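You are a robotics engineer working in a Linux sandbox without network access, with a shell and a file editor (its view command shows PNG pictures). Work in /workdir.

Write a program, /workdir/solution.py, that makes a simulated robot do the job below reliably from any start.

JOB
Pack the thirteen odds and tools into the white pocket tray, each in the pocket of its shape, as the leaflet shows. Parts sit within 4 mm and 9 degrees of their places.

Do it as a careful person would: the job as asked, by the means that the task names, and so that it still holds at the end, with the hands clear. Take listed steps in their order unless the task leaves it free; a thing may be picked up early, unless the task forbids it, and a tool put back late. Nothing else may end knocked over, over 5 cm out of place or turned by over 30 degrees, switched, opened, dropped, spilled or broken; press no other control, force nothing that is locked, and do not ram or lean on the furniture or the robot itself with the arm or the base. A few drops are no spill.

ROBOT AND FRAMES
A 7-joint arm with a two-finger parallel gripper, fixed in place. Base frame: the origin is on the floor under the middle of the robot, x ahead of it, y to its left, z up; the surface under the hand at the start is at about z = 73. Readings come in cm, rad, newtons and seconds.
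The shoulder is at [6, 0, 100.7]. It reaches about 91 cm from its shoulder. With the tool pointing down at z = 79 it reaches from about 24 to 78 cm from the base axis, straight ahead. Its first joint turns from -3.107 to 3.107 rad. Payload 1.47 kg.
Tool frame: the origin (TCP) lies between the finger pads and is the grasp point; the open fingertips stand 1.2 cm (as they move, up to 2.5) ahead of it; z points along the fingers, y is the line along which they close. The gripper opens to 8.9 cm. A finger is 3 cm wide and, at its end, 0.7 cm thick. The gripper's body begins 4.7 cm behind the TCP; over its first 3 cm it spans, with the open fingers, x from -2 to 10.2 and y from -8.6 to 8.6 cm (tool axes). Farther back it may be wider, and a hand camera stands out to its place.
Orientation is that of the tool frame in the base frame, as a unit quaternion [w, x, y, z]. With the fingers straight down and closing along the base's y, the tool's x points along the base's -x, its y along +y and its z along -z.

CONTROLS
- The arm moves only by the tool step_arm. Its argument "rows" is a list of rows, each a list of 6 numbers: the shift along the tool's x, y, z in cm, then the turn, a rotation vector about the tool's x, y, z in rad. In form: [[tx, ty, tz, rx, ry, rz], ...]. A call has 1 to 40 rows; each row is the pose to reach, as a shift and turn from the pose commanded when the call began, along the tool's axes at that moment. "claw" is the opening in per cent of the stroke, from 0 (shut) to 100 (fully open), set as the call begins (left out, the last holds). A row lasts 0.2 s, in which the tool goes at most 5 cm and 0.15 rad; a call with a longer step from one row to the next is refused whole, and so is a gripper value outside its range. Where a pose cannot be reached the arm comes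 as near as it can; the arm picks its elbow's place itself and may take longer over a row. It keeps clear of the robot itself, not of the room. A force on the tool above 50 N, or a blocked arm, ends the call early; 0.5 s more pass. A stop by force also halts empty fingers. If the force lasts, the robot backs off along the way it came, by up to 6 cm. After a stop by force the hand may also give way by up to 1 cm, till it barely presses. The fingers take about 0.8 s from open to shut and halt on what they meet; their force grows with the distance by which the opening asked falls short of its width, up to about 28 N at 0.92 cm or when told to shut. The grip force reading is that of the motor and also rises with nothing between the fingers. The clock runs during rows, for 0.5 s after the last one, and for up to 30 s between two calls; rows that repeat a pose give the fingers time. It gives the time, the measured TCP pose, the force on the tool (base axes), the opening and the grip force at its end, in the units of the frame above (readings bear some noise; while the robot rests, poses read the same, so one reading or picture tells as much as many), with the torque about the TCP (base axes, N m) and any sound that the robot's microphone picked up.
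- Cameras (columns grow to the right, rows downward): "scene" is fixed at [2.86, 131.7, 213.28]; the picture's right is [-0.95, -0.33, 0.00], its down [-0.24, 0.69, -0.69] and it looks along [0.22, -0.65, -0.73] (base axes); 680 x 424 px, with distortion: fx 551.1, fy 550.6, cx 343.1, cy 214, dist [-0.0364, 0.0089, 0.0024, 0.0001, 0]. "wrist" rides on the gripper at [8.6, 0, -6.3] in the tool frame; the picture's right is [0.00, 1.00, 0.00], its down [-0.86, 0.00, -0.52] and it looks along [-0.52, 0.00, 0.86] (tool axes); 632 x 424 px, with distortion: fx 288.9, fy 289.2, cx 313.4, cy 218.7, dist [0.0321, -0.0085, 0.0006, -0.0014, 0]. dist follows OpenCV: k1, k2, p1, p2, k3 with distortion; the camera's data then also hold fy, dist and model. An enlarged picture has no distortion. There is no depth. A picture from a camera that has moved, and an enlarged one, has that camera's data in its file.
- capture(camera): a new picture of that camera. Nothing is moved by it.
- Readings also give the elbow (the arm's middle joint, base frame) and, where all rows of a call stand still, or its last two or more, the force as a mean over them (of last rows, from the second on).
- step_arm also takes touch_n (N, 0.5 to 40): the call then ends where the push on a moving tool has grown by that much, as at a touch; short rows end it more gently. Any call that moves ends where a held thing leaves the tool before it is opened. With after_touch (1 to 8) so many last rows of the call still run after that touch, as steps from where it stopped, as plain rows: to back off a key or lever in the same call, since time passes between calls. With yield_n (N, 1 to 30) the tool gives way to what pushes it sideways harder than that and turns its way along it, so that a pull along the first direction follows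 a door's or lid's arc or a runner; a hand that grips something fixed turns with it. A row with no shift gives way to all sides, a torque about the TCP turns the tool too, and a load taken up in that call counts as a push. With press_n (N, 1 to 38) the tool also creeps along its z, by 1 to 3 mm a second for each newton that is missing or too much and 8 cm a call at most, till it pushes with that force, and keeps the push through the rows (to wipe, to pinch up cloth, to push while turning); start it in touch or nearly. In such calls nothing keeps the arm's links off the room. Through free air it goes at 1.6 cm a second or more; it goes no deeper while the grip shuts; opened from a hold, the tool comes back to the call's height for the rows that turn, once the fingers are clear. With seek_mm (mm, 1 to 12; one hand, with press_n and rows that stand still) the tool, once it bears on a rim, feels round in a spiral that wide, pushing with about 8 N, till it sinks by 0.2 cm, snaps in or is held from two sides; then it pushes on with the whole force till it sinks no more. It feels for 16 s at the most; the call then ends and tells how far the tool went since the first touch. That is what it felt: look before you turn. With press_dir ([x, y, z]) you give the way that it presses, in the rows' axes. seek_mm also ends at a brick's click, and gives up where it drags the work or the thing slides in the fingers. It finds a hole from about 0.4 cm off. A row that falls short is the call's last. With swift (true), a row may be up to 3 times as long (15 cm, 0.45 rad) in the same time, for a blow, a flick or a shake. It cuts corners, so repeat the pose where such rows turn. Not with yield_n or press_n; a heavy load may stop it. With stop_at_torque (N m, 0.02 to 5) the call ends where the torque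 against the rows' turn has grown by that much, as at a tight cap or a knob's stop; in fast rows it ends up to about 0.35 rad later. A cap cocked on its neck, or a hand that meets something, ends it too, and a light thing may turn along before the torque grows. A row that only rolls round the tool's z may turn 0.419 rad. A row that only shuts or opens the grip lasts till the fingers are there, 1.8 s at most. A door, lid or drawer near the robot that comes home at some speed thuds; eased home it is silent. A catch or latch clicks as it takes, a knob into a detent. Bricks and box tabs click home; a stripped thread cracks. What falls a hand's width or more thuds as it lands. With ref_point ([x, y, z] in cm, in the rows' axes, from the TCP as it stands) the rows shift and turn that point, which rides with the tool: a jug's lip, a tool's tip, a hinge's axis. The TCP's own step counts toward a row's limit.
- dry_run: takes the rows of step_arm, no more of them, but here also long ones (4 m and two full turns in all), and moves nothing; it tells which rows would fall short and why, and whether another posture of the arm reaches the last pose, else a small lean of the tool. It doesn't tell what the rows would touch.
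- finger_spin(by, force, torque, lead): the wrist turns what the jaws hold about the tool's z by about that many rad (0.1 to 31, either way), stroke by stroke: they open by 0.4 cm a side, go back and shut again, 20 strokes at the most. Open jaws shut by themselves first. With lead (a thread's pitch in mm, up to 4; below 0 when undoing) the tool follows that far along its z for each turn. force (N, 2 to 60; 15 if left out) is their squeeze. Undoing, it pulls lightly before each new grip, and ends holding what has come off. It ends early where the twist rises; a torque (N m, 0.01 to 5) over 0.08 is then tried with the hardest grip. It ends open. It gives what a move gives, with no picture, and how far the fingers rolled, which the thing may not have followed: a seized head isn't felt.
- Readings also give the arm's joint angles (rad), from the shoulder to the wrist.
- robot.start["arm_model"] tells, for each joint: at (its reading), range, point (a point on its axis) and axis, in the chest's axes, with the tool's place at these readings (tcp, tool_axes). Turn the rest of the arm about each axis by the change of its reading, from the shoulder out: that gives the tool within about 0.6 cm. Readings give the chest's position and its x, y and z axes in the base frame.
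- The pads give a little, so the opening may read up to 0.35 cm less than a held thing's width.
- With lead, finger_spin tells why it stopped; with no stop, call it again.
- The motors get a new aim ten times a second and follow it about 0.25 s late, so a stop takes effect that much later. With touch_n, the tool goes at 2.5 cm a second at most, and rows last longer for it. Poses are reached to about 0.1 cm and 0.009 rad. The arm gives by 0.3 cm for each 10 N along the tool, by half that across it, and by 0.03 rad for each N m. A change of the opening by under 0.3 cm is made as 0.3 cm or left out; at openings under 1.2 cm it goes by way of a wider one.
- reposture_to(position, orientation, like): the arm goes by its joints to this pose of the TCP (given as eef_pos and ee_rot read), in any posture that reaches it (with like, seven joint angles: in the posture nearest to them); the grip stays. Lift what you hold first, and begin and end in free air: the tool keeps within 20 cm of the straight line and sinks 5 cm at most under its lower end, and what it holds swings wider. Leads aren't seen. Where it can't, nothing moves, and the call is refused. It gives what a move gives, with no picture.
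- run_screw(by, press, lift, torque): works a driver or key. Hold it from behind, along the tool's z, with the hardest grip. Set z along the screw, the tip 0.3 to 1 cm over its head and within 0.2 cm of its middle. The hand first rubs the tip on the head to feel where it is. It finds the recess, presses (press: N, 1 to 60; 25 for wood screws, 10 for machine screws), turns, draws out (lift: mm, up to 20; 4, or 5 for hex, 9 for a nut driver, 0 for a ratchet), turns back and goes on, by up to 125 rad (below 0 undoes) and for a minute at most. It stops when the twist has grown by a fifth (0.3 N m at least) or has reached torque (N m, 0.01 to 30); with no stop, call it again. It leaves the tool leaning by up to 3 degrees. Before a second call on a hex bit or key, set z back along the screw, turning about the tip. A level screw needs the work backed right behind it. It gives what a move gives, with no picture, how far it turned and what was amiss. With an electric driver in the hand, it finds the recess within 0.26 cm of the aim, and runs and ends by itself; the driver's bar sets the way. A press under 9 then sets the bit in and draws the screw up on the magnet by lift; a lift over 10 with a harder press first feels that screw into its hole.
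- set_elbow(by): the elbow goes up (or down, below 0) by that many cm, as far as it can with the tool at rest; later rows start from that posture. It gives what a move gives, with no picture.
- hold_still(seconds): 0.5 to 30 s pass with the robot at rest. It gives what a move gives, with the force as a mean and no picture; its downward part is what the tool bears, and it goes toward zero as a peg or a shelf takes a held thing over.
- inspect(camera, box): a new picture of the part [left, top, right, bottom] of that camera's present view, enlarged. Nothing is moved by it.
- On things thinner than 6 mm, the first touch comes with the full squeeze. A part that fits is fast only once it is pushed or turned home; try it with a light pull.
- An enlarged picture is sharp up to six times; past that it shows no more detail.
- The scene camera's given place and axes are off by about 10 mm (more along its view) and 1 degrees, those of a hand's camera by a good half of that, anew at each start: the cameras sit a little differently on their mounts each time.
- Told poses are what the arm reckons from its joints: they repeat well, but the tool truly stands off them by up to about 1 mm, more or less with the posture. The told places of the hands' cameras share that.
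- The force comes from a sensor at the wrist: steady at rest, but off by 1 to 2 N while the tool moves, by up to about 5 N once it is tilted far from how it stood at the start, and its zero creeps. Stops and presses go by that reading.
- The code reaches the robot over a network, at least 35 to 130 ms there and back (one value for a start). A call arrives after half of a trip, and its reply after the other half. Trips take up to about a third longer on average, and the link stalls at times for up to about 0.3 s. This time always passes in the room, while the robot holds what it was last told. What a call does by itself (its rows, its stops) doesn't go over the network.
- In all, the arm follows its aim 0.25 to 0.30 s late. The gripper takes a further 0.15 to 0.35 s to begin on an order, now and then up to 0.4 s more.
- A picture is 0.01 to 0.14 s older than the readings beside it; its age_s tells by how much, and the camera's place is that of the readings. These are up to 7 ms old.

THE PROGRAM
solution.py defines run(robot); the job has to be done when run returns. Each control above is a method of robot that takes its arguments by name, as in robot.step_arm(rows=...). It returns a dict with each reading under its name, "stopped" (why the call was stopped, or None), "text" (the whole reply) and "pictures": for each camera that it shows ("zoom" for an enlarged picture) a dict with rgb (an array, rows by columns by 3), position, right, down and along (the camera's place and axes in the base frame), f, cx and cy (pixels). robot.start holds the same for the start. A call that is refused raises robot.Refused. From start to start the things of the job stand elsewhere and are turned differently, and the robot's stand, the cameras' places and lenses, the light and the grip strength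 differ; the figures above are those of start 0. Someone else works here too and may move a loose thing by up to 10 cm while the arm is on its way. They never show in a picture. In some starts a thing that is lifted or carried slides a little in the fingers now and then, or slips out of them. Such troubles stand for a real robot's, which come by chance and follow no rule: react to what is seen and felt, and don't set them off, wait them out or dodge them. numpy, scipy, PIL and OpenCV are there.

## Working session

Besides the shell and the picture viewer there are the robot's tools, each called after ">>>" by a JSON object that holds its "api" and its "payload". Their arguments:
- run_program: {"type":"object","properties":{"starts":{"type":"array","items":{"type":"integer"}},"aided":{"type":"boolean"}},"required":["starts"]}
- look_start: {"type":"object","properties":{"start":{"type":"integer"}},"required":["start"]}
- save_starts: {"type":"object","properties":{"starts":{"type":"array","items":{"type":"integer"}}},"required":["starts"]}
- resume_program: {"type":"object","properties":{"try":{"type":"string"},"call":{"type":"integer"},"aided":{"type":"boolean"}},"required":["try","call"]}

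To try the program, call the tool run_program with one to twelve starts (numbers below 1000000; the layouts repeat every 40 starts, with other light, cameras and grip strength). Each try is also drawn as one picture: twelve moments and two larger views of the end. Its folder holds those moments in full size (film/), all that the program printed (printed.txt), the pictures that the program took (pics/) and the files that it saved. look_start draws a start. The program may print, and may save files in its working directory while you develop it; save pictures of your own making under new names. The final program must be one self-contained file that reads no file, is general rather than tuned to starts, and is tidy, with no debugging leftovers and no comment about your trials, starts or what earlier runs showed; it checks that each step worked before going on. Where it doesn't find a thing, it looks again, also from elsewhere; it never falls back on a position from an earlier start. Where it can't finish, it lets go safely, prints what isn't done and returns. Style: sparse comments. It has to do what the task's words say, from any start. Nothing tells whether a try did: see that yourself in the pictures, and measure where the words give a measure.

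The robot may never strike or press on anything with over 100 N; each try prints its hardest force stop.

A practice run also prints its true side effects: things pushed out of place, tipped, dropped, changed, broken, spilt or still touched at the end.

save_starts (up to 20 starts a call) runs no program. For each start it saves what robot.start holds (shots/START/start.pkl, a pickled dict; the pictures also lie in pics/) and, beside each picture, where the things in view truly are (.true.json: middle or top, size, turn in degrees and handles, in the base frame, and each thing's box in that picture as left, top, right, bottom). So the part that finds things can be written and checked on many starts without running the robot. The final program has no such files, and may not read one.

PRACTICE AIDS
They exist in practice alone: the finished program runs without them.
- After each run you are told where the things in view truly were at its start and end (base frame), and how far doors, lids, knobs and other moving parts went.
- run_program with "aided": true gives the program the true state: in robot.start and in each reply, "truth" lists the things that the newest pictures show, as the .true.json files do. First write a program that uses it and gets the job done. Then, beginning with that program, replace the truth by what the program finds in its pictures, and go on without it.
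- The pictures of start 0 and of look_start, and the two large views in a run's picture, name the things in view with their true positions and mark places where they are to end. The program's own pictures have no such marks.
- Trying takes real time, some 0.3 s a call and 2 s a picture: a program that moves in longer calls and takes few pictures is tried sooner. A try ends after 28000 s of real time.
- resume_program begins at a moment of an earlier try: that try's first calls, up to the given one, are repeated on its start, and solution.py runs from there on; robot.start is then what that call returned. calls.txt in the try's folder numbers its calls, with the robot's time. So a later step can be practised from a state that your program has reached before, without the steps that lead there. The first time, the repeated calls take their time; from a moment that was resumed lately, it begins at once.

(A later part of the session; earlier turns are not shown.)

```bash
cd /workdir && cat src/c_wtable.py src/d_arm.py src/e_plan.py
```

```text
# ---------------------------------------------------------------- the table from above

PLAN_LOW = np.array([-25.0, -85.0])
PLAN = np.dstack(np.meshgrid(np.arange(PLAN_LOW[0], 110, 0.5), np.arange(PLAN_LOW[1], 95, 0.5)))


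def plan_cell(points):
    """Where points lie on the plan, as columns and rows."""
    return np.clip(np.round((np.asarray(points)[..., :2] - PLAN_LOW) * 2), 0, np.array(PLAN.shape[1::-1]) - 1).astype(int)


def footprint(shape, T):
    return cv2.convexHull(plan_cell(apply(T, shape.points)).astype(np.int32))


def ground_plan(view, z):
    """The picture as seen from above on the level z, and where it is valid."""
    uv = view.project(np.dstack([PLAN, np.full(PLAN.shape[:2], z)]))
    return view.sample(uv), view.sees(uv) & (view.pick(view.known, uv) == 0)


def relief(view, z):
    rgb, valid = ground_plan(view, z)
    grey = np.log(rgb.min(2) + 25)
    return np.clip(grey - cv2.GaussianBlur(grey, (0, 0), 4), -0.25, 0.25) * valid, valid


def match_pattern(detail, patches, ground, yaws, weight):
    """For each turn the best match of a drawing, given as (corners, brightness), with the plan; best first."""
    half = int(2 * max(np.linalg.norm(corners, axis=1).max() for corners, _ in patches)) + 6
    matches = []
    for yaw in yaws:
        pattern = np.full((2 * half + 1,) * 2, ground, np.float32)
        for corners, brightness in patches:
            corners = (corners @ pose(turn=(0, 0, yaw))[:2, :2].T * 2 + half) * 16
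            cv2.fillPoly(pattern, [corners.round().astype(np.int32)], brightness, shift=4)
        pattern -= cv2.GaussianBlur(pattern, (0, 0), 4)
        score = cv2.filter2D(detail, -1, pattern, borderType=cv2.BORDER_CONSTANT) * weight
        cell = np.unravel_index(score.argmax(), score.shape)
        matches.append((score[cell], yaw, PLAN[cell]))
    return sorted(matches, key=lambda match: -match[0])


def find_tray(view, table, load=()):
    """Matches the pattern of pockets over all turns and fits the best few matches. load: the parts in it."""
    detail, _ = relief(view, table + TRAY_TOP)
    weight = 1 / (np.sqrt(cv2.GaussianBlur(detail ** 2, (0, 0), 16)) + 0.03)
    patches = [(corners, 0.55 if i else 1.0) for i, corners in enumerate(TRAY.rings)]
    guesses = [pose((*at, table), (0, 0, yaw))
               for _, yaw, at in match_pattern(detail, patches, 0.35, np.arange(0, 2 * PI, PI / 45), weight)]
    return best_tray(fit_pose([view], TRAY, T, (2, 2, 1.5, 0.02, 0.02, 0.1), 0.9, [(part, T @ seat) for part, seat in load])
                     for T in guesses[:4 + len(load) // 3])


def best_tray(fits):
    return max(fits, key=lambda fit: fit.support * min(1.0, fit.seen / 200))


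def find_leaflet(views, tray):
    """Finds the bright foot of the sheet beyond the tray; None if nothing is like it."""
    details, valid = zip(*(relief(view, tray[2, 3]) for view in views))
    detail = (sum(details) / np.maximum(sum(valid), 1)).astype(np.float32)
    outward = unit(tray[:2, 3] - SHOULDER[:2])
    offset = PLAN - tray[:2, 3]
    allowed = (offset @ outward > 10) & (np.linalg.norm(offset, axis=2) < 42)
    patches = [(rectangle(0.75, 0, 1.5, 42), 1.0), (rectangle(-1, 0, 2, 46), -0.6)]
    score, yaw, at = match_pattern(detail, patches, 0.0, heading(outward) + np.arange(-0.9, 0.9, 0.025), allowed)[0]
    trace('leaflet', round(score))
    return pose((*at, tray[2, 3]), (0, 0, yaw)) if score > 25 else None


def find_clutter(views, tray):
    """The cells of the plan that don't look like the bare table round the tray."""
    local = np.abs((PLAN - tray[:2, 3]) @ tray[:2, :2])
    around = (local < (27, 23)).all(2) & (local > (17, 13)).any(2)
    odd = seen = 0
    for view in views:
        rgb, valid = ground_plan(view, tray[2, 3])
        cells = colour_cell(rgb)
        if (valid & around).sum() > 1000:
            share = np.bincount(cells[valid & around], minlength=np.prod(CELLS)) / (valid & around).sum()
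            odd, seen = odd + valid * (blur_cells(share)[cells] < 0.002), seen + valid
    return cv2.morphologyEx(np.uint8(odd > 0.45 * seen), cv2.MORPH_OPEN, np.ones((3, 3), np.uint8))


def calibrate(sightings, tray):
    """From views of the tray, each with its fit: the camera's true pose on its mount, the tray, and what is left."""
    corners = np.column_stack([TRAY.rings[0], np.full(4, TRAY_TOP)])

    def misses(x):
        expected = apply(tray @ pose(x[6:9], (0, 0, x[9])), corners)
        found = [apply(view.told @ pose(x[:3], x[3:6]) @ inv(view.pose) @ T, corners) for view, T in sightings]
        return np.r_[(found - expected).ravel(), x[:6] * (0.02, 0.02, 0.02, 2, 2, 2)]

    best = least_squares(misses, np.zeros(10), loss="soft_l1", f_scale=0.1)
    x = best.x
    return pose(x[:3], x[3:6]), tray @ pose(x[6:9], (0, 0, x[9])), np.abs(best.fun[:-6]).reshape(-1, 12).max(1)


# ---------------------------------------------------------------- the arm

STROKE = 8.9
CAMERA_PITCH = 0.544


def tip_depth(opening):
    """How far the fingertips stand ahead of the TCP."""
    return np.sqrt(5.5 ** 2 - ((opening - 1.8) / 2) ** 2) - 2.97


def finger_hulls(opening):
    """Convex pieces of both fingers in the tool frame, a little oversize."""
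    tip, gap = tip_depth(opening), opening / 2
    plate = box(-1.65, 1.65, gap - 0.12, gap + 0.85, tip - 1.6, tip + 0.12)
    shank = box(-1.7, 1.7, gap - 0.12, gap + 1.25, tip - 5.0, tip - 1.0)
    knuckle = np.vstack([box(-1.9, 1.9, gap + 0.3, gap + 2.0, tip - 5.5, tip - 3.5),
                         box(-1.9, 1.9, gap + 0.3, gap + 4.6, tip - 7.0, tip - 5.2)])
    return [piece * (1, side, 1) for piece in (plate, shank, knuckle) for side in (1, -1)]


def to_polar(T):
    """A tool pose as bearing, radius and height about the first joint, its lean, and its twist (0: camera outward)."""
    offset = T[:3, 3] - SHOULDER
    bearing = heading(offset)
    local = pose(turn=(0, 0, -bearing)) @ T
    axis = np.cross(-UP, local[:3, 2])
    lean = unit(axis) * np.arctan2(np.linalg.norm(axis), -local[2, 2])
    twist = heading((pose(turn=-lean) @ local)[:3, 0])
    return np.array([bearing, np.hypot(*offset[:2]), T[2, 3], lean[0], lean[1], twist])


def from_polar(polar):
    bearing, radius, z, lean_x, lean_y, twist = polar
    return (pose((*SHOULDER[:2], z), (0, 0, bearing)) @ pose((radius, 0, 0), (lean_x, lean_y, 0))
            @ pose(turn=(0, 0, twist)) @ pose(turn=(PI, 0, 0)))


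def between(a, b, step, turn):
    """Poses after a up to b, both polar, so that the wrist never passes its stop."""
    length = np.linalg.norm([(b[0] - a[0]) * max(a[1], b[1]), b[1] - a[1], b[2] - a[2]])
    angle = np.hypot(abs(b[0] - a[0] + b[5] - a[5]) + 0.3 * abs(b[0] - a[0]), np.linalg.norm(b[3:5] - a[3:5]))
    count = int(max(1, np.ceil(length / step), np.ceil(angle / turn)))
    return [from_polar(a + (b - a) * (i + 1) / count) for i in range(count)]


def straight(A, B, step, turn=0.1):
    change = turn_of(inv(A) @ B)
    shift = B[:3, 3] - A[:3, 3]
    count = int(max(1, np.ceil(np.linalg.norm(shift) / step), np.ceil(np.linalg.norm(change) / turn)))
    return [shifted(A @ pose(turn=change * t), shift * t) for t in (np.arange(count) + 1) / count]


class Arm:
    """The robot's calls in terms of poses. aim is the commanded pose of the tool, tool the measured one."""

    def __init__(self, robot):
        self.robot = robot
        self.offset, self.fix = np.zeros(3), np.eye(4)
        self.note(robot.start)
        self.aim = self.tool
        self.mount = inv(self.tool) @ View(robot.start["pictures"]["wrist"]).told

    def note(self, reply):
        w, x, y, z = reply["ee_rot"]
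        self.reading = pose(reply["eef_pos"], Rotation.from_quat([x, y, z, w]).as_rotvec())
        self.tool = shifted(self.reading, self.offset)
        self.opening = float(np.clip(reply["opening"], 0, STROKE))
        self.joints, self.stopped = reply["joint angles"], reply.get("stopped") or ""

    def polar(self):
        polar = to_polar(self.aim)
        if abs(polar[5]) > 2.4 and abs(self.joints[6]) > 2:
            polar[5] = wrap(polar[5] + self.joints[6]) - self.joints[6]
        return polar

    def path(self, corners, step=3.5):
        """The poses from here through these polar corners."""
        corners = [self.polar()] + list(corners)
        return [T for a, b in zip(corners, corners[1:]) for T in between(a, b, step, 0.13)]

    def rows(self, poses):
        steps = [inv(self.aim) @ T for T in poses]
        return [[float(v) for v in (*step[:3, 3], *turn_of(step))] for step in steps]

    def follow(self, poses, opening=None, settle=2, **options):
        """Runs through these poses; False if the arm stopped or fell short."""
        poses = list(poses) + [poses[-1]] * settle
        if opening is not None:
            options["claw"] = float(np.clip(100 * opening / STROKE, 0, 100))
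        for i in range(0, len(poses), 40):
            batch = poses[i:i + 40]
            self.note(self.robot.step_arm(rows=self.rows(batch), **options))
            options.pop("claw", None)
            miss = inv(batch[-1]) @ self.tool
            if self.stopped or np.linalg.norm(miss[:3, 3]) > 0.4 or np.linalg.norm(turn_of(miss)) > 0.04:
                trace('short', self.stopped[:60], miss[:3, 3].round(2), turn_of(miss).round(2)) if 'touch_n' not in options else 0
                self.aim = self.tool
                return False
            self.aim = batch[-1]
        return True

    def line(self, T, step=2.0, **options):
        return self.follow(straight(self.aim, T, step), **options)

    def rise(self, by):
        return self.line(shifted(self.aim, by * UP), step=1.2)

    def grip(self, opening):
        self.follow([self.aim], opening)

    def can_follow(self, poses):
        keep = np.unique(np.linspace(0, len(poses) - 1, 40).round().astype(int))
        try:
            reply = self.robot.dry_run(rows=self.rows([poses[i] for i in keep]))
        except self.robot.Refused:
            return False
        trace('dry', reply["would fall short"][-150:]) if "would fall short" in reply else 0
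        return "would fall short" not in reply

    def reposture(self, polar):
        """Goes by the joints to this pose, with the elbow up and the wrist unflipped."""
        T = from_polar(polar)
        x, y, z, w = Rotation.from_matrix(T[:3, :3]).as_quat().tolist()
        try:
            self.note(self.robot.reposture_to(position=(T[:3, 3] - self.offset).tolist(), orientation=[w, x, y, z],
                                              like=[float(polar[0]), -0.2, 0, 1.9, 0, 1.45, -float(polar[5])]))
        except self.robot.Refused:
            trace('reposture refused')
            return False
        self.aim = self.tool
        trace('repostured', np.round(self.joints, 2), self.stopped)
        return not self.stopped

    def raise_elbow(self):
        try:
            self.note(self.robot.set_elbow(by=20))
        except self.robot.Refused:
            pass

    def view(self, picture):
        view = View(picture, self.fix)
        view.tool, view.reading = view.told @ inv(self.mount), self.reading
        for piece in finger_hulls(self.opening):
            view.cover(view.blind, apply(view.tool, piece))
        return view

    def look(self, box=None):
        """Takes a picture; its camera data also give the tool's pose more truly than the readings do."""
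        if box is None:
            view = self.view(self.robot.capture(camera="wrist")["pictures"]["wrist"])
            self.offset = (view.tool - self.reading)[:3, 3]
            self.aim = self.tool = view.tool
            return view
        return self.view(self.robot.inspect(camera="wrist", box=[int(v) for v in box])["pictures"]["zoom"])


# ---------------------------------------------------------------- where things are, and how to take them

TILTS = (0, 0.25, 0.5, 0.78, 1.03, -0.25, -0.54, -0.79)
SKEWS = ((0, 0), (0, 0.22), (0, -0.22), (0.35, 0), (-0.35, 0), (0.7, 0), (-0.7, 0))
PAD_GAP = 0.2


@functools.lru_cache(None)
def hand_points(opening):
    """Points on the outside of the fingers, and with a margin those of the gripper, its camera and the wrist."""
    tip = tip_depth(opening)
    profile = ((0, 0), (0, 0.7), (1.3, 0), (1.3, 1.05), (2.5, 1.05), (3.6, 1.1), (4.4, 1.9), (5.3, 3.9), (6, 4.9), (7.5, 4.9))
    points = [(x, side * (opening / 2 + out), tip - back)
              for back, out in profile for x in (-1.5, -0.5, 0.5, 1.5) for side in (1, -1)]
    points += itertools.product((-2.7, 2.7), (-4.5, -2.2, 0, 2.2, 4.5), (-4.5, -6.5))
    points += itertools.product((4.5, 6.2, 8, 9.5, 11), (-1.8, 0, 1.8), (-5.2, -9))
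    return np.vstack([points] + [ring(5.2, z, 14) for z in (-9, -11.5, -14, -17, -20, -23)])


def strain(tool):
    """The reach that is left at this pose, how far the last joint is turned, and where the joint before it can be."""
    flange = tool[:3, 3] - 24.7 * tool[:3, 2]
    back = SHOULDER - flange
    local = back @ tool[:3, :3]
    span = np.hypot(np.hypot(*local[:2]) - 7.6, local[2])
    elbow = (0.55 * back + UP * np.sqrt(max(0, 32.4 ** 2 - span ** 2 / 4))) @ tool[:3, :3]
    return 64.9 - span, abs(heading(-elbow)), flange + np.outer((7.6, -7.6), tool[:3, :2] @ unit(elbow[:2]))


def posture_cost(tool):
    spare, twist, _ = strain(tool)
    spare = min(spare, strain(shifted(tool, 8 * UP))[0])
    camera = np.hypot(*(apply(tool, (10, 0, -7)) - SHOULDER)[:2])
    if spare < 0.6 or twist > 2.9:
        return np.inf
    return 0.5 * max(0, 4 - spare) + 3 * max(0, twist - 2.4) + 0.4 * max(0, 18 - camera)


def closing_axes(part, up):
    """Level directions in the part's frame across which it can be gripped, each with its width."""
    size = part.body[:, 1] - part.body[:, 0]
    if part.kind == "block":
        axes = [(np.eye(3)[k], size[k]) for k in range(part.turns == 1, 3) if abs(up[k]) < 0.45]
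    elif part.kind == "drum" and abs(up[2]) > 0.7:
        axes = [(axis, size[1]) for axis in ring(1, 0, 24)[:12]]
    else:
        axes = [(unit(np.cross(UP if part.kind == "drum" else (1, 0, 0), up)), size[1])]
    return [(sign * axis, width) for axis, width in axes for sign in (1, -1)]


def seat_fingers(part, axes, width, floors):
    """Where the fingers cover most of the part while their tips stay above both floors.

    axes: the tool's, in the part's frame. floors: up direction, least height, and the cost of going lower.
    Returns the tool's pose in the part's frame and what the hold costs.
    """
    middle, size = part.body.mean(1), part.body[:, 1] - part.body[:, 0]
    size = size * {"block": np.abs(axes[:, 1]) < 0.5, "drum": UP, "rod": (1, 0, 0)}[part.kind]
    face = ((np.arange(60)[:, None] + 0.5) * (0.819173, 0.671044, 0.549700) % 1 - 0.5) * size @ axes[:, ::2]
    tips = np.dstack(np.meshgrid(np.arange(-2, 2.1, 0.25), np.arange(-2.5, 2.5, 0.08))).reshape(-1, 2)
    cover = (np.clip((1.5 - np.abs(face[:, 0] - tips[:, :1])) / 0.3, 0, 1)
             * np.clip((tips[:, 1:] - face[:, 1]) / 0.4, 0, 1) * (tips[:, 1:] - face[:, 1] < 3.3))
    share = cover.mean(1)
    off_centre = np.linalg.norm(cover @ face, axis=1) / (cover.sum(1) + 1e-9)
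    cost = np.where(share > 0.13, 1 - np.sqrt(share), np.inf) + 0.1 * off_centre + 0.03 * np.abs(tips[:, 0])
    places = middle + tips @ axes[:, ::2].T
    for up, least, price in floors:
        lowest = places @ up - 1.5 * abs(axes[:, 0] @ up) - (width / 2 + 0.7) * abs(axes[:, 1] @ up)
        cost += price * np.maximum(0, least - lowest)
    best = cost.argmin()
    return frame(*axes.T, places[best] - axes[:, 2] * tip_depth(width)), 4 * cost[best]


class Item:
    """One part of the job. T is its pose, None while it is lost."""

    def __init__(self, name, part, x, y, turn):
        self.name, self.part = name, part
        self.seat = pose((x, y, TRAY_TOP - part.depth), (0, 0, turn))
        self.T = self.last = None
        self.packed = self.marks_read = False
        self.false_leads = []

    def put(self, T):
        if self.T is None or np.linalg.norm((T - self.T)[:3, 3]) > 1:
            self.marks_read = False
        self.T = self.last = settle(self.part, T)

    def seats(self):
        count = self.part.repeats if self.marks_read else self.part.turns or 24
        return [self.seat @ pose(turn=(0, 0, 2 * PI * k / count)) for k in range(count)]


class Move:
    """A way to take a part and set it down. hand: the tool in the part's frame; target: in the tray's if home.

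    skew: how far the hand comes in turned and leaning against the part's sides, where it can't come in square.
    """

    def __init__(self, hand, width, skew, target=None, home=False):
        self.hand, self.width, self.skew, self.target, self.home = hand, width, skew, target, home
        self.span = width / np.cos(skew[0]) + 3 * abs(np.tan(skew[0])) + 1.5 * abs(skew[1])
        self.opening = self.span + 1.0

    def swung(self, T, share=1.0):
        """The part's pose once the closing fingers have turned it into line with them."""
        tool = T @ self.hand
        pivot = apply(tool, (0, 0, tip_depth(self.width)))
        turn = self.skew[0] * UP + self.skew[1] * np.cross(tool[:3, 1], UP)
        return pose(pivot + 0.6 * abs(self.skew[1]) * UP, turn * share) @ shifted(T, -pivot)

    def pick(self, T):
        return self.swung(T) @ self.hand


class Scene:
    def __init__(self):
        self.items = [Item(*step) for step in STEPS]
        self.tray = self.leaflet = None
        self.clutter = self.room = np.zeros(PLAN.shape[:2], np.uint8)

    @property
    def table(self):
        return self.tray[2, 3]

    def move_tray(self, T):
        for item in self.items:
            if item.packed:
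                item.T = T @ inv(self.tray) @ item.T
        self.tray = T

    def load(self):
        return [(item.part, inv(self.tray) @ item.T) for item in self.items if item.packed]

    def target(self, move):
        return self.tray @ move.target if move.home else move.target

    def map_table(self, views):
        """Notes the room among the parts, and what else lies about on the table."""
        self.clutter, self.room = find_clutter(views, self.tray), np.zeros(PLAN.shape[:2], np.uint8)
        outlines = [footprint(shape, T) for shape, T in self.things() + [(TRAY_BULK, self.tray)] if shape is not LEAFLET]
        cv2.fillConvexPoly(self.room, cv2.convexHull(np.vstack(outlines)), 1)
        for outline in outlines:
            cv2.fillConvexPoly(self.clutter, outline, 0)
            cv2.polylines(self.clutter, [outline], True, 0, 11)

    def things(self, but=None):
        things = [(item.part, item.T) for item in self.items if item.T is not None and item is not but]
        return things + ([] if self.leaflet is None else [(LEAFLET, self.leaflet)])

    def over_tray(self, point, margin=0.0):
        return (np.abs(apply(inv(self.tray), point)[:2]) < np.array([15, 10.5]) + margin).all()

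    def near_tray(self, item):
        """Whether the part may be resting on the tray."""
        return TRAY_BULK.distance(apply(inv(self.tray) @ item.T, item.part.points) * (1, 1, 0)).min() < 0.1

    def clearance(self, points, but=None):
        """The least distance, up to 3, from these points to anything; they may come near the table and the tray's top."""
        least = min(3.0, points[:, 2].min() + 0.8 - self.table)
        for shape, T in self.things(but) + [(TRAY_BULK, shifted(self.tray, -0.8 * UP))]:
            local = apply(inv(T), points)
            local = local[((local > shape.low - 3) & (local < shape.high + 3)).all(1)]
            if len(local):
                least = min(least, shape.distance(local).min() - 0.5 * (shape is LEAFLET))
        return least

    def room_cost(self, tool, opening, but=None):
        wrist = np.vstack([ring(5, -3, 8), -6 * UP])
        points = np.vstack([apply(tool, hand_points(round(opening, 1))), *(wrist + joint for joint in strain(tool)[2])])
        gap = self.clearance(points, but)
        column, row = plan_cell(points[points[:, 2] < self.table + 7.5]).T
        return np.inf if gap < 0.2 else 3 * max(0, 0.9 - gap) + 1.5 * self.clutter[row, column].any()

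    def free_spots(self, item):
        """Places near the arm where the part can be set down on the bare table."""
        radius = np.linalg.norm(PLAN - SHOULDER[:2], axis=2)
        taken = np.uint8((self.clutter > 0) | (self.room == 0))
        for shape, T in self.things(item) + [(TRAY_BULK, self.tray)]:
            cv2.fillConvexPoly(taken, footprint(shape, T), 1)
        free = cv2.distanceTransform(1 - taken, cv2.DIST_L2, 5) / 2
        worth = (np.minimum(free, item.part.radius + 6) - 0.03 * np.linalg.norm(PLAN - item.T[:2, 3], axis=2)
                 - 0.4 * np.maximum(0, np.abs(radius - 47) - 12) - 99 * (free < 3.5))
        spots = []
        for _ in range(5):
            spots.append(PLAN[np.unravel_index(worth.argmax(), worth.shape)])
            worth[np.linalg.norm(PLAN - spots[-1], axis=2) < 7] = -999
        return [np.r_[spot, self.table] for spot in spots]

    def moves_home(self, item, present):
        return self.moves(item, [(0.0, self.tray @ seat) for seat in item.seats()], True, present)

    def moves_aside(self, item, present):
        """Moves to the table that leave the part better placed: upright if that can be, else nearer to it."""
        part, up = item.part, item.T[2, :3]
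        spots, yaws = self.free_spots(item), np.arange(-5, 7) * PI / 6
        ahead = heading((self.tray @ item.seat)[:3, 0])
        yield from self.moves(item, [(0.4 * k + 0.6 * abs(yaw), part.resting((0, 0, ahead + yaw), spot))
                                     for k, spot in enumerate(spots) for yaw in yaws], False, present)
        if up[2] < 0.7 and part.turns != 1:
            sides = [unit(up * (1, 1, 0))] if up[2] > -0.7 else ring(1, 0, 4)
            yield from self.moves(item, [
                (0.4 * k + 2 * abs(yaw), part.resting(turn_of(
                    pose(turn=UP * (heading(spot - SHOULDER) + yaw)) @ inv(frame(-UP, np.cross(side, -UP), side, 0))), spot))
                for k, spot in enumerate(spots) for yaw in yaws[4:7] for side in sides], False, present)

    def moves(self, item, targets, home, present):
        """Ways from the part's present pose to one of the targets, given as (cost, pose); cheapest first."""
        part, T = item.part, item.T
        up = T[2, :3]
        floor = self.table + TRAY_TOP * self.over_tray(apply(T, part.middle), 1.5)
        options, holds = [], {}
        for (axis, width), tilt in itertools.product(closing_axes(part, up), TILTS):
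            down = unit(axis * (axis @ up) - up)
            z = down * np.cos(tilt) + np.cross(axis, down) * np.sin(tilt)
            axes = np.column_stack([np.cross(axis, z), axis, z])
            for extra, target in targets:
                end_up = target[2, :3]
                end_tilt = np.arctan2(axes[:, 0] @ end_up, -z @ end_up)
                if abs(axis @ end_up) > 0.05 or not -0.85 < end_tilt < 1.1:
                    continue
                key = (*axes.round(3).ravel(), *end_up.round(3))
                if key not in holds:
                    end_floor = self.table + TRAY_TOP * home + PAD_GAP - target[2, 3]
                    hand, cost = seat_fingers(part, axes, width, [(up, floor + 0.3 - T[2, 3], 50),
                                                                  (end_up, end_floor, 0.8 if home else 50)])
                    skews = SKEWS[:(1, 7, 3)[part.turns]]
                    holds[key] = hand, [(cost + np.abs(skew) @ (6, 24) + posture_cost(pick) + 0.2 * angle_between(present, pick), skew)
                                        for skew in skews for pick in [Move(hand, width, skew).pick(T)]]
                hand, picks = holds[key]
                if min(picks)[0] < 30:
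                    place = target @ hand
                    cost = (extra + posture_cost(place) + 0.1 * width + 0.1 * angle_between(T @ hand, place)
                            + sum(abs(t) * (2.5 if t < 0 else 1.5) for t in (tilt, end_tilt)))
                    options += [(cost + more, Move(hand, width, skew, target, home)) for more, skew in picks
                                if cost + more < 30]
        options.sort(key=lambda option: option[0])
        ready, picks = [], {}
        for cost, move in options + [(np.inf, None)]:
            while ready and ready[0][0] <= cost:
                yield ready.pop(0)[1]
            if move is None:
                return
            key = id(move.hand), move.skew
            if key not in picks:
                picks[key] = self.pick_cost(item, move)
            more, move.opening = picks[key]
            if more < np.inf:
                more += self.room_cost(move.target @ move.hand, move.width + 1.0, item)
            if more < np.inf and (home or self.clearance(apply(move.target, part.surface[0]), item) > 0.7):
                move.cost = cost + more
                move.target = inv(self.tray) @ move.target if home else move.target
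                ready = sorted(ready + [(cost + more, move)], key=lambda option: option[0])

    def pick_cost(self, item, move):
        """What closing in on the part costs, and how wide to open for it."""
        if any(move.skew) and min(self.clearance(apply(move.swung(item.T, share), item.part.surface[0]), item)
                             for share in (0.5, 1)) < 0.4:
            return np.inf, STROKE
        plays = np.array([0.7] if move.skew[1] else [2.4, 1.6, 1.0])
        return min((self.room_cost(move.pick(item.T), opening) + 0.4 * k, opening)
                   for k, opening in enumerate(np.minimum(move.span + plays, STROKE)))
```

```bash
cd /workdir && cat src/f_job.py
```

```text
# ---------------------------------------------------------------- the job

TABLE_GUESS = 73.0
SEEN = 0.36
SURVEY = ((0, 41, 0), (0.6, 39, 0), (0.42, 57, 0.24), (0, 57, 0.24), (-0.42, 57, 0.24), (-0.6, 39, 0))
SLIDES = ((0, 0, 0), (0, 0.7, 0), (0, 0, 0.3), (0, 0, -0.3), (0.7, 0, 0), (-0.7, 0, 0), (0, 1.4, 0))
NUDGES = ((0, 0), (0, 0), (0.14, 0), (-0.14, 0), (0, 0.12), (0, -0.12))


def trace(*a):
    pass


class Job:
    def __init__(self, robot):
        self.robot, self.arm, self.scene = robot, Arm(robot), Scene()
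        self.held = self.grip = None

    # ------------------------------------------------ getting about

    def load_points(self, opening):
        points = hand_points(round(opening, 1))
        if self.held is None:
            return points
        return np.vstack([points, apply(self.grip, self.held.part.surface[0][::2])])

    def above(self, tool, opening, level):
        """The tool raised till all that it bears is above this level."""
        return shifted(tool, UP * max(0, level - apply(tool, self.load_points(opening))[:, 2].min()))

    def route(self, goal, opening):
        """Polar corners from here to the goal: up, across at a height that clears everything, and down."""
        scene, points = self.scene, self.load_points(max(opening, self.arm.opening))
        ends = self.arm.polar(), to_polar(goal)
        lowest = [apply(from_polar(end), points)[:, 2].min() - scene.table for end in ends]
        best = None
        for height in (4.2, 6, 8.5, 11, 15)[0 if self.held else 2:]:
            a, b = (end + np.eye(6)[2] * max(0, height - low) for end, low in zip(ends, lowest))
            for radius in (99, 56, 44):
                corners = [a] + [np.r_[end[0], radius, end[2:]] for end in (a, b) if end[1] > radius] + [b]
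                poses = [T for p, q in zip(corners, corners[1:]) for T in between(p, q, 1.5, 0.12)]
                gap = min(min(scene.clearance(apply(T, points), self.held), 4 * strain(T)[0]) for T in poses)
                if best is None or gap > best[0] + 0.2:
                    best = gap, [a] + corners + [b, ends[1]]
                if gap > 1.3:
                    return best[1]
        return best[1]

    def travel(self, goal, opening=None):
        arm = self.arm
        if np.linalg.norm(goal[:2, 3] - arm.aim[:2, 3]) < 1.2 and angle_between(goal, arm.aim) < 0.1:
            return arm.line(goal, opening=opening)
        for again in (False, True):
            if again and not self.unwind():
                break
            poses = arm.path(self.route(goal, opening or arm.opening))
            if arm.can_follow(poses):
                return arm.follow(poses, opening)
        return False

    def unwind(self):
        """Takes the arm up into free air and there into its plain posture."""
        arm = self.arm
        polar = arm.polar()
        high = np.array([polar[0], 40, self.scene.table + 35, 0, 0, 0])
        arm.rise(4)
        arm.follow(arm.path(self.route(from_polar(high + np.eye(6)[5] * np.clip(polar[5], -2, 2)), arm.opening)))
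        return arm.tool[2, 3] > self.scene.table + 20 and arm.reposture(high)

    def straighten(self):
        if self.arm.joints[5] < 0 or abs(self.arm.joints[4]) > 1.3:
            self.unwind()
        self.arm.raise_elbow()

    def station(self, bearing, radius, lean, height=32):
        return from_polar([bearing, radius, self.scene.table + height, 0, -CAMERA_PITCH - lean, 0])

    def look(self, box=None):
        view = self.arm.look(box)
        self.mark_known(view)
        return view

    def mark_known(self, view):
        view.known[:] = 0
        if self.scene.leaflet is not None:
            view.cover(view.known, apply(self.scene.leaflet, LEAFLET.points))
        view.cover(view.known, apply(self.scene.tray, TRAY_BULK.points))
        view.odds_cache.clear()

    def zoom(self, view, points):
        uv = view.project(points)
        half = np.clip(np.abs(uv - uv.mean(0)).max(0) + 15, view.size / 11, view.size / 2)
        middle = np.clip(uv.mean(0), half, view.size - half)
        return self.look([*(middle - half), *(middle + half)])

    def look_twice(self, view):
        """This view and one from beside it, so that heights can be told."""
        arm, scene = self.arm, self.scene
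        level = self.above(arm.aim, arm.opening, scene.table + 8.5)
        goals = [shifted(level, 8 * side * unit(arm.aim[:3, 1] * (1, 1, 0))) for side in (1, -1)]
        goal = min(goals, key=lambda T: scene.room_cost(T, arm.opening) + posture_cost(T)
                   + 0.01 * np.linalg.norm((T - scene.tray)[:2, 3]))
        poses = straight(arm.aim, level, 2) + straight(level, goal, 2)
        if scene.room_cost(goal, arm.opening) < np.inf and arm.can_follow(poses) and arm.follow(poses):
            return [view, self.look()]
        return [view]

    # ------------------------------------------------ the first look round

    def survey(self):
        arm, scene = self.arm, self.scene
        start = [View(picture) for picture in self.robot.start["pictures"].values()]
        scene.tray = upright(best_tray(find_tray(view, TABLE_GUESS) for view in start).T, TABLE_GUESS)
        high = arm.polar()
        high[1:3] = min(high[1], 45), max(high[2], scene.table + 31)
        arm.follow(arm.path([high]), STROKE, settle=0)
        views = self.look_round(to_polar(scene.tray)[0])
        fit = best_tray(find_tray(view, scene.table) for view in views[::3])
        if fit.support < 0.5:
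            views += self.look_round(-to_polar(scene.tray)[0])
            fit = best_tray(find_tray(view, scene.table) for view in views)
        if fit.support < 0.5:
            return False
        scene.tray = upright(fit.T, scene.table)
        close = self.calibrate(views)
        for view in views + close:
            view.pose = view.told @ arm.fix
            self.mark_known(view)
        scene.leaflet = find_leaflet(views, scene.tray)
        for view in views + close:
            self.mark_known(view)
        self.assign(views, scene.items)
        for view in close:
            self.refresh([view])
        scene.map_table(views)
        return True

    def look_round(self, bearing):
        views = []
        for turn, radius, lean in SURVEY:
            self.arm.follow(self.arm.path([to_polar(self.station(bearing + turn, radius, lean))]))
            if not views:
                self.arm.raise_elbow()
            views.append(self.arm.look())
        return views

    def calibrate(self, views):
        """Looks at the tray from four sides to learn how the camera really sits on the hand."""
        arm, scene = self.arm, self.scene
        for _ in range(3):
            bearing, radius = to_polar(scene.tray)[:2]
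            close = []
            for twist, height, lean in ((-2.2, 14, 0), (-1.1, 18, 0.3), (1.1, 18, 0.3), (2.2, 14, 0)):
                T = from_polar([bearing, radius - 2, scene.table + height, 0, 0, twist]) @ pose(turn=(0, lean, 0))
                arm.follow(arm.path([to_polar(T)]))
                close.append(arm.look())
            sightings = []
            for view in views + close:
                fit = Fit(scene.tray)
                for reach in (1.2, 0.2):
                    fit = fit_pose([view], TRAY, fit.T, (2, 2, 2, 0.03, 0.03, 0.05), reach)
                if fit.support > 0.6 and fit.seen > 180:
                    sightings.append((view, fit.T))
            if sum(view in close for view, _ in sightings) >= 3:
                arm.fix, scene.tray, left = calibrate(sightings, scene.tray)
                arm.mount = frame(*np.mean([inv(view.reading) @ view.told for view in close], 0)[:3].T)
                trace('calibrated', arm.fix[:3, 3].round(2), scene.tray[:3, 3].round(2), left.round(2))
                if np.sort(left)[-2] < 0.25:
                    break
            arm.follow(arm.path([to_polar(self.station(bearing, radius - 6, 0))]))
            views = [arm.look()]
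            scene.tray = upright(find_tray(views[0], scene.table).T, scene.table)
        return close

    def assign(self, views, items, fallen=False):
        """Looks for these items all over the pictures, and gives the best sightings to them."""
        scene, found = self.scene, []
        for part, view in itertools.product(dict.fromkeys(item.part for item in items), views):
            tumbles = UPRIGHT + part.tumbles() * fallen
            centre = view.on_level([view.centre], scene.table)[0]
            fits = search(view, part, scene.table, centre, 42, scene.things() + [(TRAY_BULK, scene.tray)], tumbles)
            if fallen:
                fits += [fit for fit in search(view, part, scene.table + TRAY_TOP, scene.tray[:3, 3], 19, scene.things(),
                                               tumbles, ASKEW) if scene.over_tray(apply(fit.T, part.middle), 2)]
            found += [(fit.rating * min(1, fit.visible + 0.2), part, fit.T) for fit in fits]
        for rating, part, T in sorted(found, key=lambda sighting: -sighting[0]):
            middle = apply(T, part.middle)
            item = next((item for item in items if item.part is part and item.T is None), None)
            if (item and rating > SEEN and np.linalg.norm(middle - scene.tray[:3, 3]) < 62
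                    and all(np.linalg.norm(middle - lead) > 1.5 for lead in item.false_leads)
                    and all(shape.distance(apply(inv(P), middle[None]))[0] > 0.6 for shape, P in scene.things())):
                item.put(T)
                trace('found', item.name, round(rating, 2), middle.round(1), T[2, :3].round(1))

    # ------------------------------------------------ keeping track

    def sight_tray(self, views):
        """Brings the tray's pose up to date. None if too little of it shows, False if it isn't where it was."""
        scene = self.scene
        fit = fit_pose(views, TRAY, scene.tray, (0.5, 0.5, 0.08, 0.004, 0.004, 0.05), 0.35, scene.things())
        if fit.seen < 60:
            return None
        if fit.support < 0.5:
            trace('tray lost', round(fit.support, 2), fit.seen)
            return False
        scene.move_tray(upright(fit.T, scene.table))
        return fit

    def regain_tray(self):
        scene = self.scene
        bearing, radius = to_polar(scene.tray)[:2]
        for turn, back in ((0, 2), (0.25, 8), (-0.25, 8)):
            self.travel(self.station(bearing + turn, min(radius, 58) - back, -0.2, 24))
            view = self.arm.look()
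            if self.held:
                view.cover(view.blind, apply(view.tool @ self.grip, self.held.part.points))
            fit = find_tray(view, scene.table, scene.load())
            trace('tray again', round(fit.support, 2), fit.seen, (fit.T - scene.tray)[:3, 3].round(1))
            if fit.support > 0.5:
                scene.move_tray(upright(fit.T, scene.table))
                return True
        return False

    def sight(self, views, item):
        """The best fit of the item where it should be, or else near there; None if it can't be seen from here."""
        scene, part, view = self.scene, item.part, views[0]
        things = scene.things(item) + [(TRAY_BULK, scene.tray)]
        away = np.linalg.norm(apply(item.T, part.middle) - view.eye)
        mask = masked(view, [(shape, T) for shape, T in things if isinstance(shape, Part)
                             and np.linalg.norm(apply(T, shape.middle) - view.eye) < away])
        if judge(view, part, Fit(item.T), mask).visible < 0.5:
            return None
        spread = ASKEW if len(views) > 1 else LYING
        fits = [judge(view, part, fit_pose(views, part, item.T, spread, 0.4, things), mask)]
        if fits[0].rating < SEEN + 0.1:
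            fits += search(view, part, scene.table, item.T[:3, 3], 15, things)
        return max(fits, key=lambda fit: fit.rating)

    def refresh(self, views, first=None):
        """Checks the tray and the loose parts near the hand; the first counts as lost if it isn't there."""
        scene = self.scene
        if self.sight_tray(views) is False:
            self.regain_tray()
            return False
        for item in sorted(scene.items, key=lambda item: item is not first):
            if item.T is None or item.packed or item is self.held:
                continue
            if item is not first and np.linalg.norm((item.T - views[0].tool)[:2, 3]) > 24:
                continue
            fit = self.sight(views if item is first else views[:1], item)
            trace('sight', item.name, fit and (round(fit.rating, 2), round(fit.support, 2), round(fit.visible, 2), (fit.T - item.T)[:3, 3].round(2))) if item is first or fit and (fit.rating < SEEN + 0.1 or np.linalg.norm((fit.T - item.T)[:3, 3]) > 1) else 0
            if fit and fit.rating > SEEN:
                item.put(fit.T)
            elif item is first:
                item.false_leads.append(apply(item.T, item.part.middle))
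                item.T = None
        return True

    def hunt(self, item):
        """Looks for a lost part however it lies: first near where it was, then everywhere."""
        scene = self.scene
        item.packed = item.marks_read = False
        centre = to_polar(scene.tray)
        near = centre if item.last is None else to_polar(item.last)
        stations = [self.station(near[0], np.clip(near[1], 32, 62), max(0, near[1] - 62) / 45 - 0.2, 22),
                    self.station(centre[0], min(centre[1], 58), -0.2, 22)]
        stations += [self.station(centre[0] + 1.3 * turn, radius, lean) for turn, radius, lean in SURVEY]
        for station in stations:
            self.travel(station, STROKE)
            view = self.look()
            if self.sight_tray([view]) is False:
                self.regain_tray()
            self.assign([view], [item], fallen=True)
            if item.T is not None:
                return True
        item.false_leads.clear()
        return False

    # ------------------------------------------------ taking a part

    def choose(self, item):
        arm, scene = self.arm, self.scene
        for again in (False, True):
            if again and not self.unwind():
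                break
            for moves in (scene.moves_home(item, arm.aim), scene.moves_aside(item, arm.aim)):
                for move in itertools.islice(moves, 8):
                    pick, place = move.pick(item.T), scene.target(move) @ move.hand
                    if arm.can_follow(arm.path(to_polar(shifted(T, z * UP)) for T, z in
                                               ((pick, 7), (pick, 0), (pick, 5), (place, 5), (place, 0)))):
                        trace('move', item.name, move.home, round(move.cost, 1), move.skew, to_polar(pick).round(2), to_polar(place).round(2))
                        return move
        return None

    def close_in(self, item):
        """Brings the open fingers just over the part, as often as it takes; returns the move that then holds."""
        scene, part = self.scene, item.part
        move, low = None, False
        for _ in range(9):
            move = move or self.choose(item)
            if move is None:
                return None
            planned = item.T
            top = apply(planned, part.points)[:, 2].max()
            level = top + 0.8 if low else max(top + 2, scene.table + 8.5)
            if not self.travel(self.above(move.pick(planned), move.opening, level), move.opening):
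                move, low = None, False
                continue
            views = [self.look()]
            if not low and scene.near_tray(item):
                views = self.look_twice(views[0])
            if not self.refresh(views, item):
                move, low = None, False
            elif item.T is None:
                return None
            elif part.marks and not item.marks_read and item.T[2, 2] > 0.9:
                view = self.zoom(views[-1], apply(item.T, part.points))
                item.T = read_marks(view, part, fit_pose([view], part, item.T, LYING, 0.15, scene.things(item)).T)
                item.marks_read, move, low = True, None, False
            elif (np.linalg.norm((item.T - planned)[:3, 3]) > 1 or angle_between(item.T, planned) > 0.15
                  or scene.pick_cost(item, move)[0] == np.inf):
                move, low = None, False
            elif low:
                return move
            else:
                low = True
        return None

    def take(self, item, move):
        """Goes down and grips; True if the fingers then hold the part."""
        arm = self.arm
        pick = move.pick(item.T)
        arm.line(shifted(pick, UP * (arm.aim - pick)[2, 3]), settle=0)
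        down = arm.line(pick, step=0.4, touch_n=5)
        if not down and (arm.tool - pick)[2, 3] < 0.5:
            down = arm.rise(0.15)
        trace('down', down, (arm.tool - pick)[:3, 3].round(2))
        if down:
            arm.grip(0)
            trace('gripped', arm.opening, move.width)
            if -0.55 < arm.opening - move.width < 0.35:
                view = self.look()
                T = move.swung(item.T)
                fit = fit_pose([view], item.part, T, GRIPPED if move.skew[1] else LYING, 0.3)
                trace('in hand', round(fit.support, 2), fit.seen, (fit.T - T)[:3, 3].round(2), turn_of(fit.T @ inv(T)).round(3))
                self.held, self.grip = item, inv(view.tool) @ (fit.T if fit.support > 0.4 else T)
                return True
            arm.grip(move.opening)
        self.back_off(item)
        return False

    def back_off(self, item):
        level = max(apply(item.T, item.part.points)[:, 2].max() + 1.5, self.scene.table + 8.5)
        self.arm.line(self.above(self.arm.aim, self.arm.opening, level), step=1.2)

    # ------------------------------------------------ setting it down

    def holds(self, move):
        return self.arm.opening > move.width - 0.7 and "left the tool" not in self.arm.stopped

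    def sight_held(self, view):
        """Measures anew how the part sits in the fingers, if it has slid there."""
        part, tool, grip = self.held.part, view.tool, self.grip
        middle = apply(grip, part.middle)
        fits = [fit_pose([view], part, tool @ grip, (0.02, 0.02, 0.02, 0.003, 0.003, 0.003), 0.1)]
        for x, z, pitch in SLIDES:
            T = tool @ pose(middle + (x, 0, z), (0, pitch, 0)) @ shifted(grip, -middle)
            fits.append(fit_pose([view], part, T, (0.5, 0.12, 0.5, 0.02, 0.15, 0.03), 0.4, axes=tool[:3, :3]))
            if max(fit.support for fit in fits) > 0.65:
                break
        best = max(fits, key=lambda fit: fit.support)
        trace('held', round(fits[0].support, 2), round(best.support, 2), best.seen, (apply(inv(tool) @ best.T, part.middle) - middle).round(2), turn_of(inv(tool) @ best.T @ inv(grip)).round(3))
        if best.support > fits[0].support + 0.15:
            self.grip = inv(tool) @ best.T
        self.held.T = self.held.last = tool @ self.grip

    def deliver(self, item, move):
        """Carries the part over its target, lines it up by sight and lowers it; True if it went down all the way."""
        arm, scene = self.arm, self.scene
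        floor = scene.table + TRAY_TOP if move.home else apply(move.target, item.part.points)[:, 2].min()
        nudges, gap = list(NUDGES), 2.0
        goal = scene.target(move) @ inv(self.grip)
        for _ in range(14):
            arrived = self.travel(self.above(goal, move.width, floor + gap))
            if not self.holds(move) or not nudges:
                return False
            view = self.look()
            self.sight_held(view)
            tray = self.sight_tray([view])
            if move.home and not tray:
                if not self.regain_tray():
                    return False
                goal, gap = scene.target(move) @ inv(self.grip), 2.0
                continue
            target = tray.T @ move.target if move.home else move.target
            goal = target @ inv(self.grip)
            tips = apply(goal, hand_points(round(move.width, 1)))[:, 2].min()
            raised = max(-0.1, floor + 0.1 - tips)
            if (posture_cost(goal) + scene.room_cost(shifted(goal, raised * UP), move.width + 1, item) == np.inf
                    or move.home and raised > item.part.depth - 0.25):
                trace('no room', round(raised, 2))
                return False
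            miss = np.linalg.norm((apply(target, item.part.points) - apply(item.T, item.part.points))[:, :2], axis=1).max()
            trace('line up', round(miss, 2), round(tray.support, 2) if tray else tray)
            if not arrived or miss > 0.3 or gap > 1:
                gap = 0.5 if miss < 1.5 else 2.0
                continue
            end = shifted(goal, np.r_[(goal[:2, :2] @ nudges.pop(0)), raised])
            arm.line(self.above(end, move.width, floor + 0.4), settle=1)
            arm.line(end, step=0.14, touch_n=4)
            short = (arm.tool - end)[2, 3]
            trace('lowered', round(short, 2), bool(arm.stopped), 'to seat', round(raised, 2), (arm.tool - end)[:2, 3].round(2))
            item.T = item.last = arm.tool @ self.grip
            if not move.home or short < 0.35 and raised + short < item.part.depth - 0.2:
                return self.holds(move)
        return False

    def set_down(self, item, move, origin):
        """Puts a part that can't be delivered back where it lay, or failing that straight down."""
        arm = self.arm
        if not self.deliver(item, Move(move.hand, move.width, move.skew, origin)) and self.holds(move):
            goal = self.above(shifted(arm.aim, np.r_[(origin @ move.hand - arm.aim)[:2, 3], -99]), move.width, self.scene.table)
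            self.travel(shifted(goal, 4 * UP))
            arm.line(shifted(arm.aim, UP * (goal - arm.aim)[2, 3]), step=0.3, touch_n=3)
            item.T = item.last = arm.tool @ self.grip

    def seated(self, views, item):
        """Whether the pictures show the part home in its pocket; if not, notes where it is."""
        scene, part = self.scene, item.part
        seat = min((scene.tray @ seat for seat in item.seats()), key=lambda T: angle_between(T, item.T))
        things = scene.things(item) + [(TRAY_BULK, scene.tray)]
        fit = fit_pose(views, part, seat, (0.15, 0.15, 0.3, 0.06, 0.06, 0.05), 0.3, things)
        if fit.support < 0.55:
            fit = max(fit, fit_pose(views, part, shifted(seat, 0.6 * part.depth * UP), ASKEW, 0.6, things),
                      key=lambda fit: fit.support)
        T = settle(part, fit.T)
        off = apply(T, part.middle) - apply(seat, part.middle)
        lift = off[2] + np.abs(T[2, :2]) @ part.high[:2]
        item.packed = fit.support > 0.35 and np.hypot(*off[:2]) < 0.35 and lift < 0.65 * part.depth
        trace('seated', item.name, item.packed, round(fit.support, 2), fit.seen, off.round(2), round(lift, 2), turn_of(inv(seat) @ T).round(3))
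        item.T = item.last = seat if item.packed else T
        if fit.support <= 0.35:
            item.T = None
        return item.packed

    def check(self, item):
        views = self.look_twice(self.look())
        if self.sight_tray(views) is False and self.regain_tray():
            views = self.look_twice(self.look())
        return self.seated(views, item)

    def pack(self, item):
        for _ in range(7):
            self.straighten()
            if item.T is None and not self.hunt(item):
                return False
            move = self.close_in(item)
            if move is None or not self.take(item, move):
                continue
            origin = move.swung(item.T)
            delivered = self.deliver(item, move)
            if not delivered and self.holds(move):
                self.set_down(item, move, origin)
            slipped = not self.holds(move)
            self.held = None
            if slipped:
                trace('slipped', item.name)
                item.T = item.last = self.arm.tool @ self.grip
            self.arm.grip(move.width + 1.0)
            self.back_off(item)
            if move.home and (delivered or np.linalg.norm((item.T - self.scene.target(move))[:2, 3]) < 2):
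                if self.check(item):
                    return True
            elif slipped:
                item.T = None
        return False

    def inspect(self):
        """Looks over the packed tray once more."""
        scene = self.scene
        bearing, radius = to_polar(scene.tray)[:2]
        self.straighten()
        for _ in range(2):
            views = []
            for turn in (-6 / radius, 6 / radius):
                self.travel(self.station(bearing + turn, min(radius, 58), -0.25, 18), STROKE)
                views.append(self.look())
            if self.sight_tray(views) or not self.regain_tray():
                break
            bearing, radius = to_polar(scene.tray)[:2]
        for item in scene.items:
            if item.packed:
                self.seated(views, item)

    def run(self):
        items = self.scene.items
        if not self.survey():
            print("Not done: the tray isn't to be found.")
            return
        for _ in range(2):
            for item in items:
                if not item.packed:
                    self.pack(item)
            self.inspect()
            if all(item.packed for item in items):
                return
        print("Not done:", ", ".join(item.name for item in items if not item.packed))


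def run(robot):
    Job(robot).run()
```

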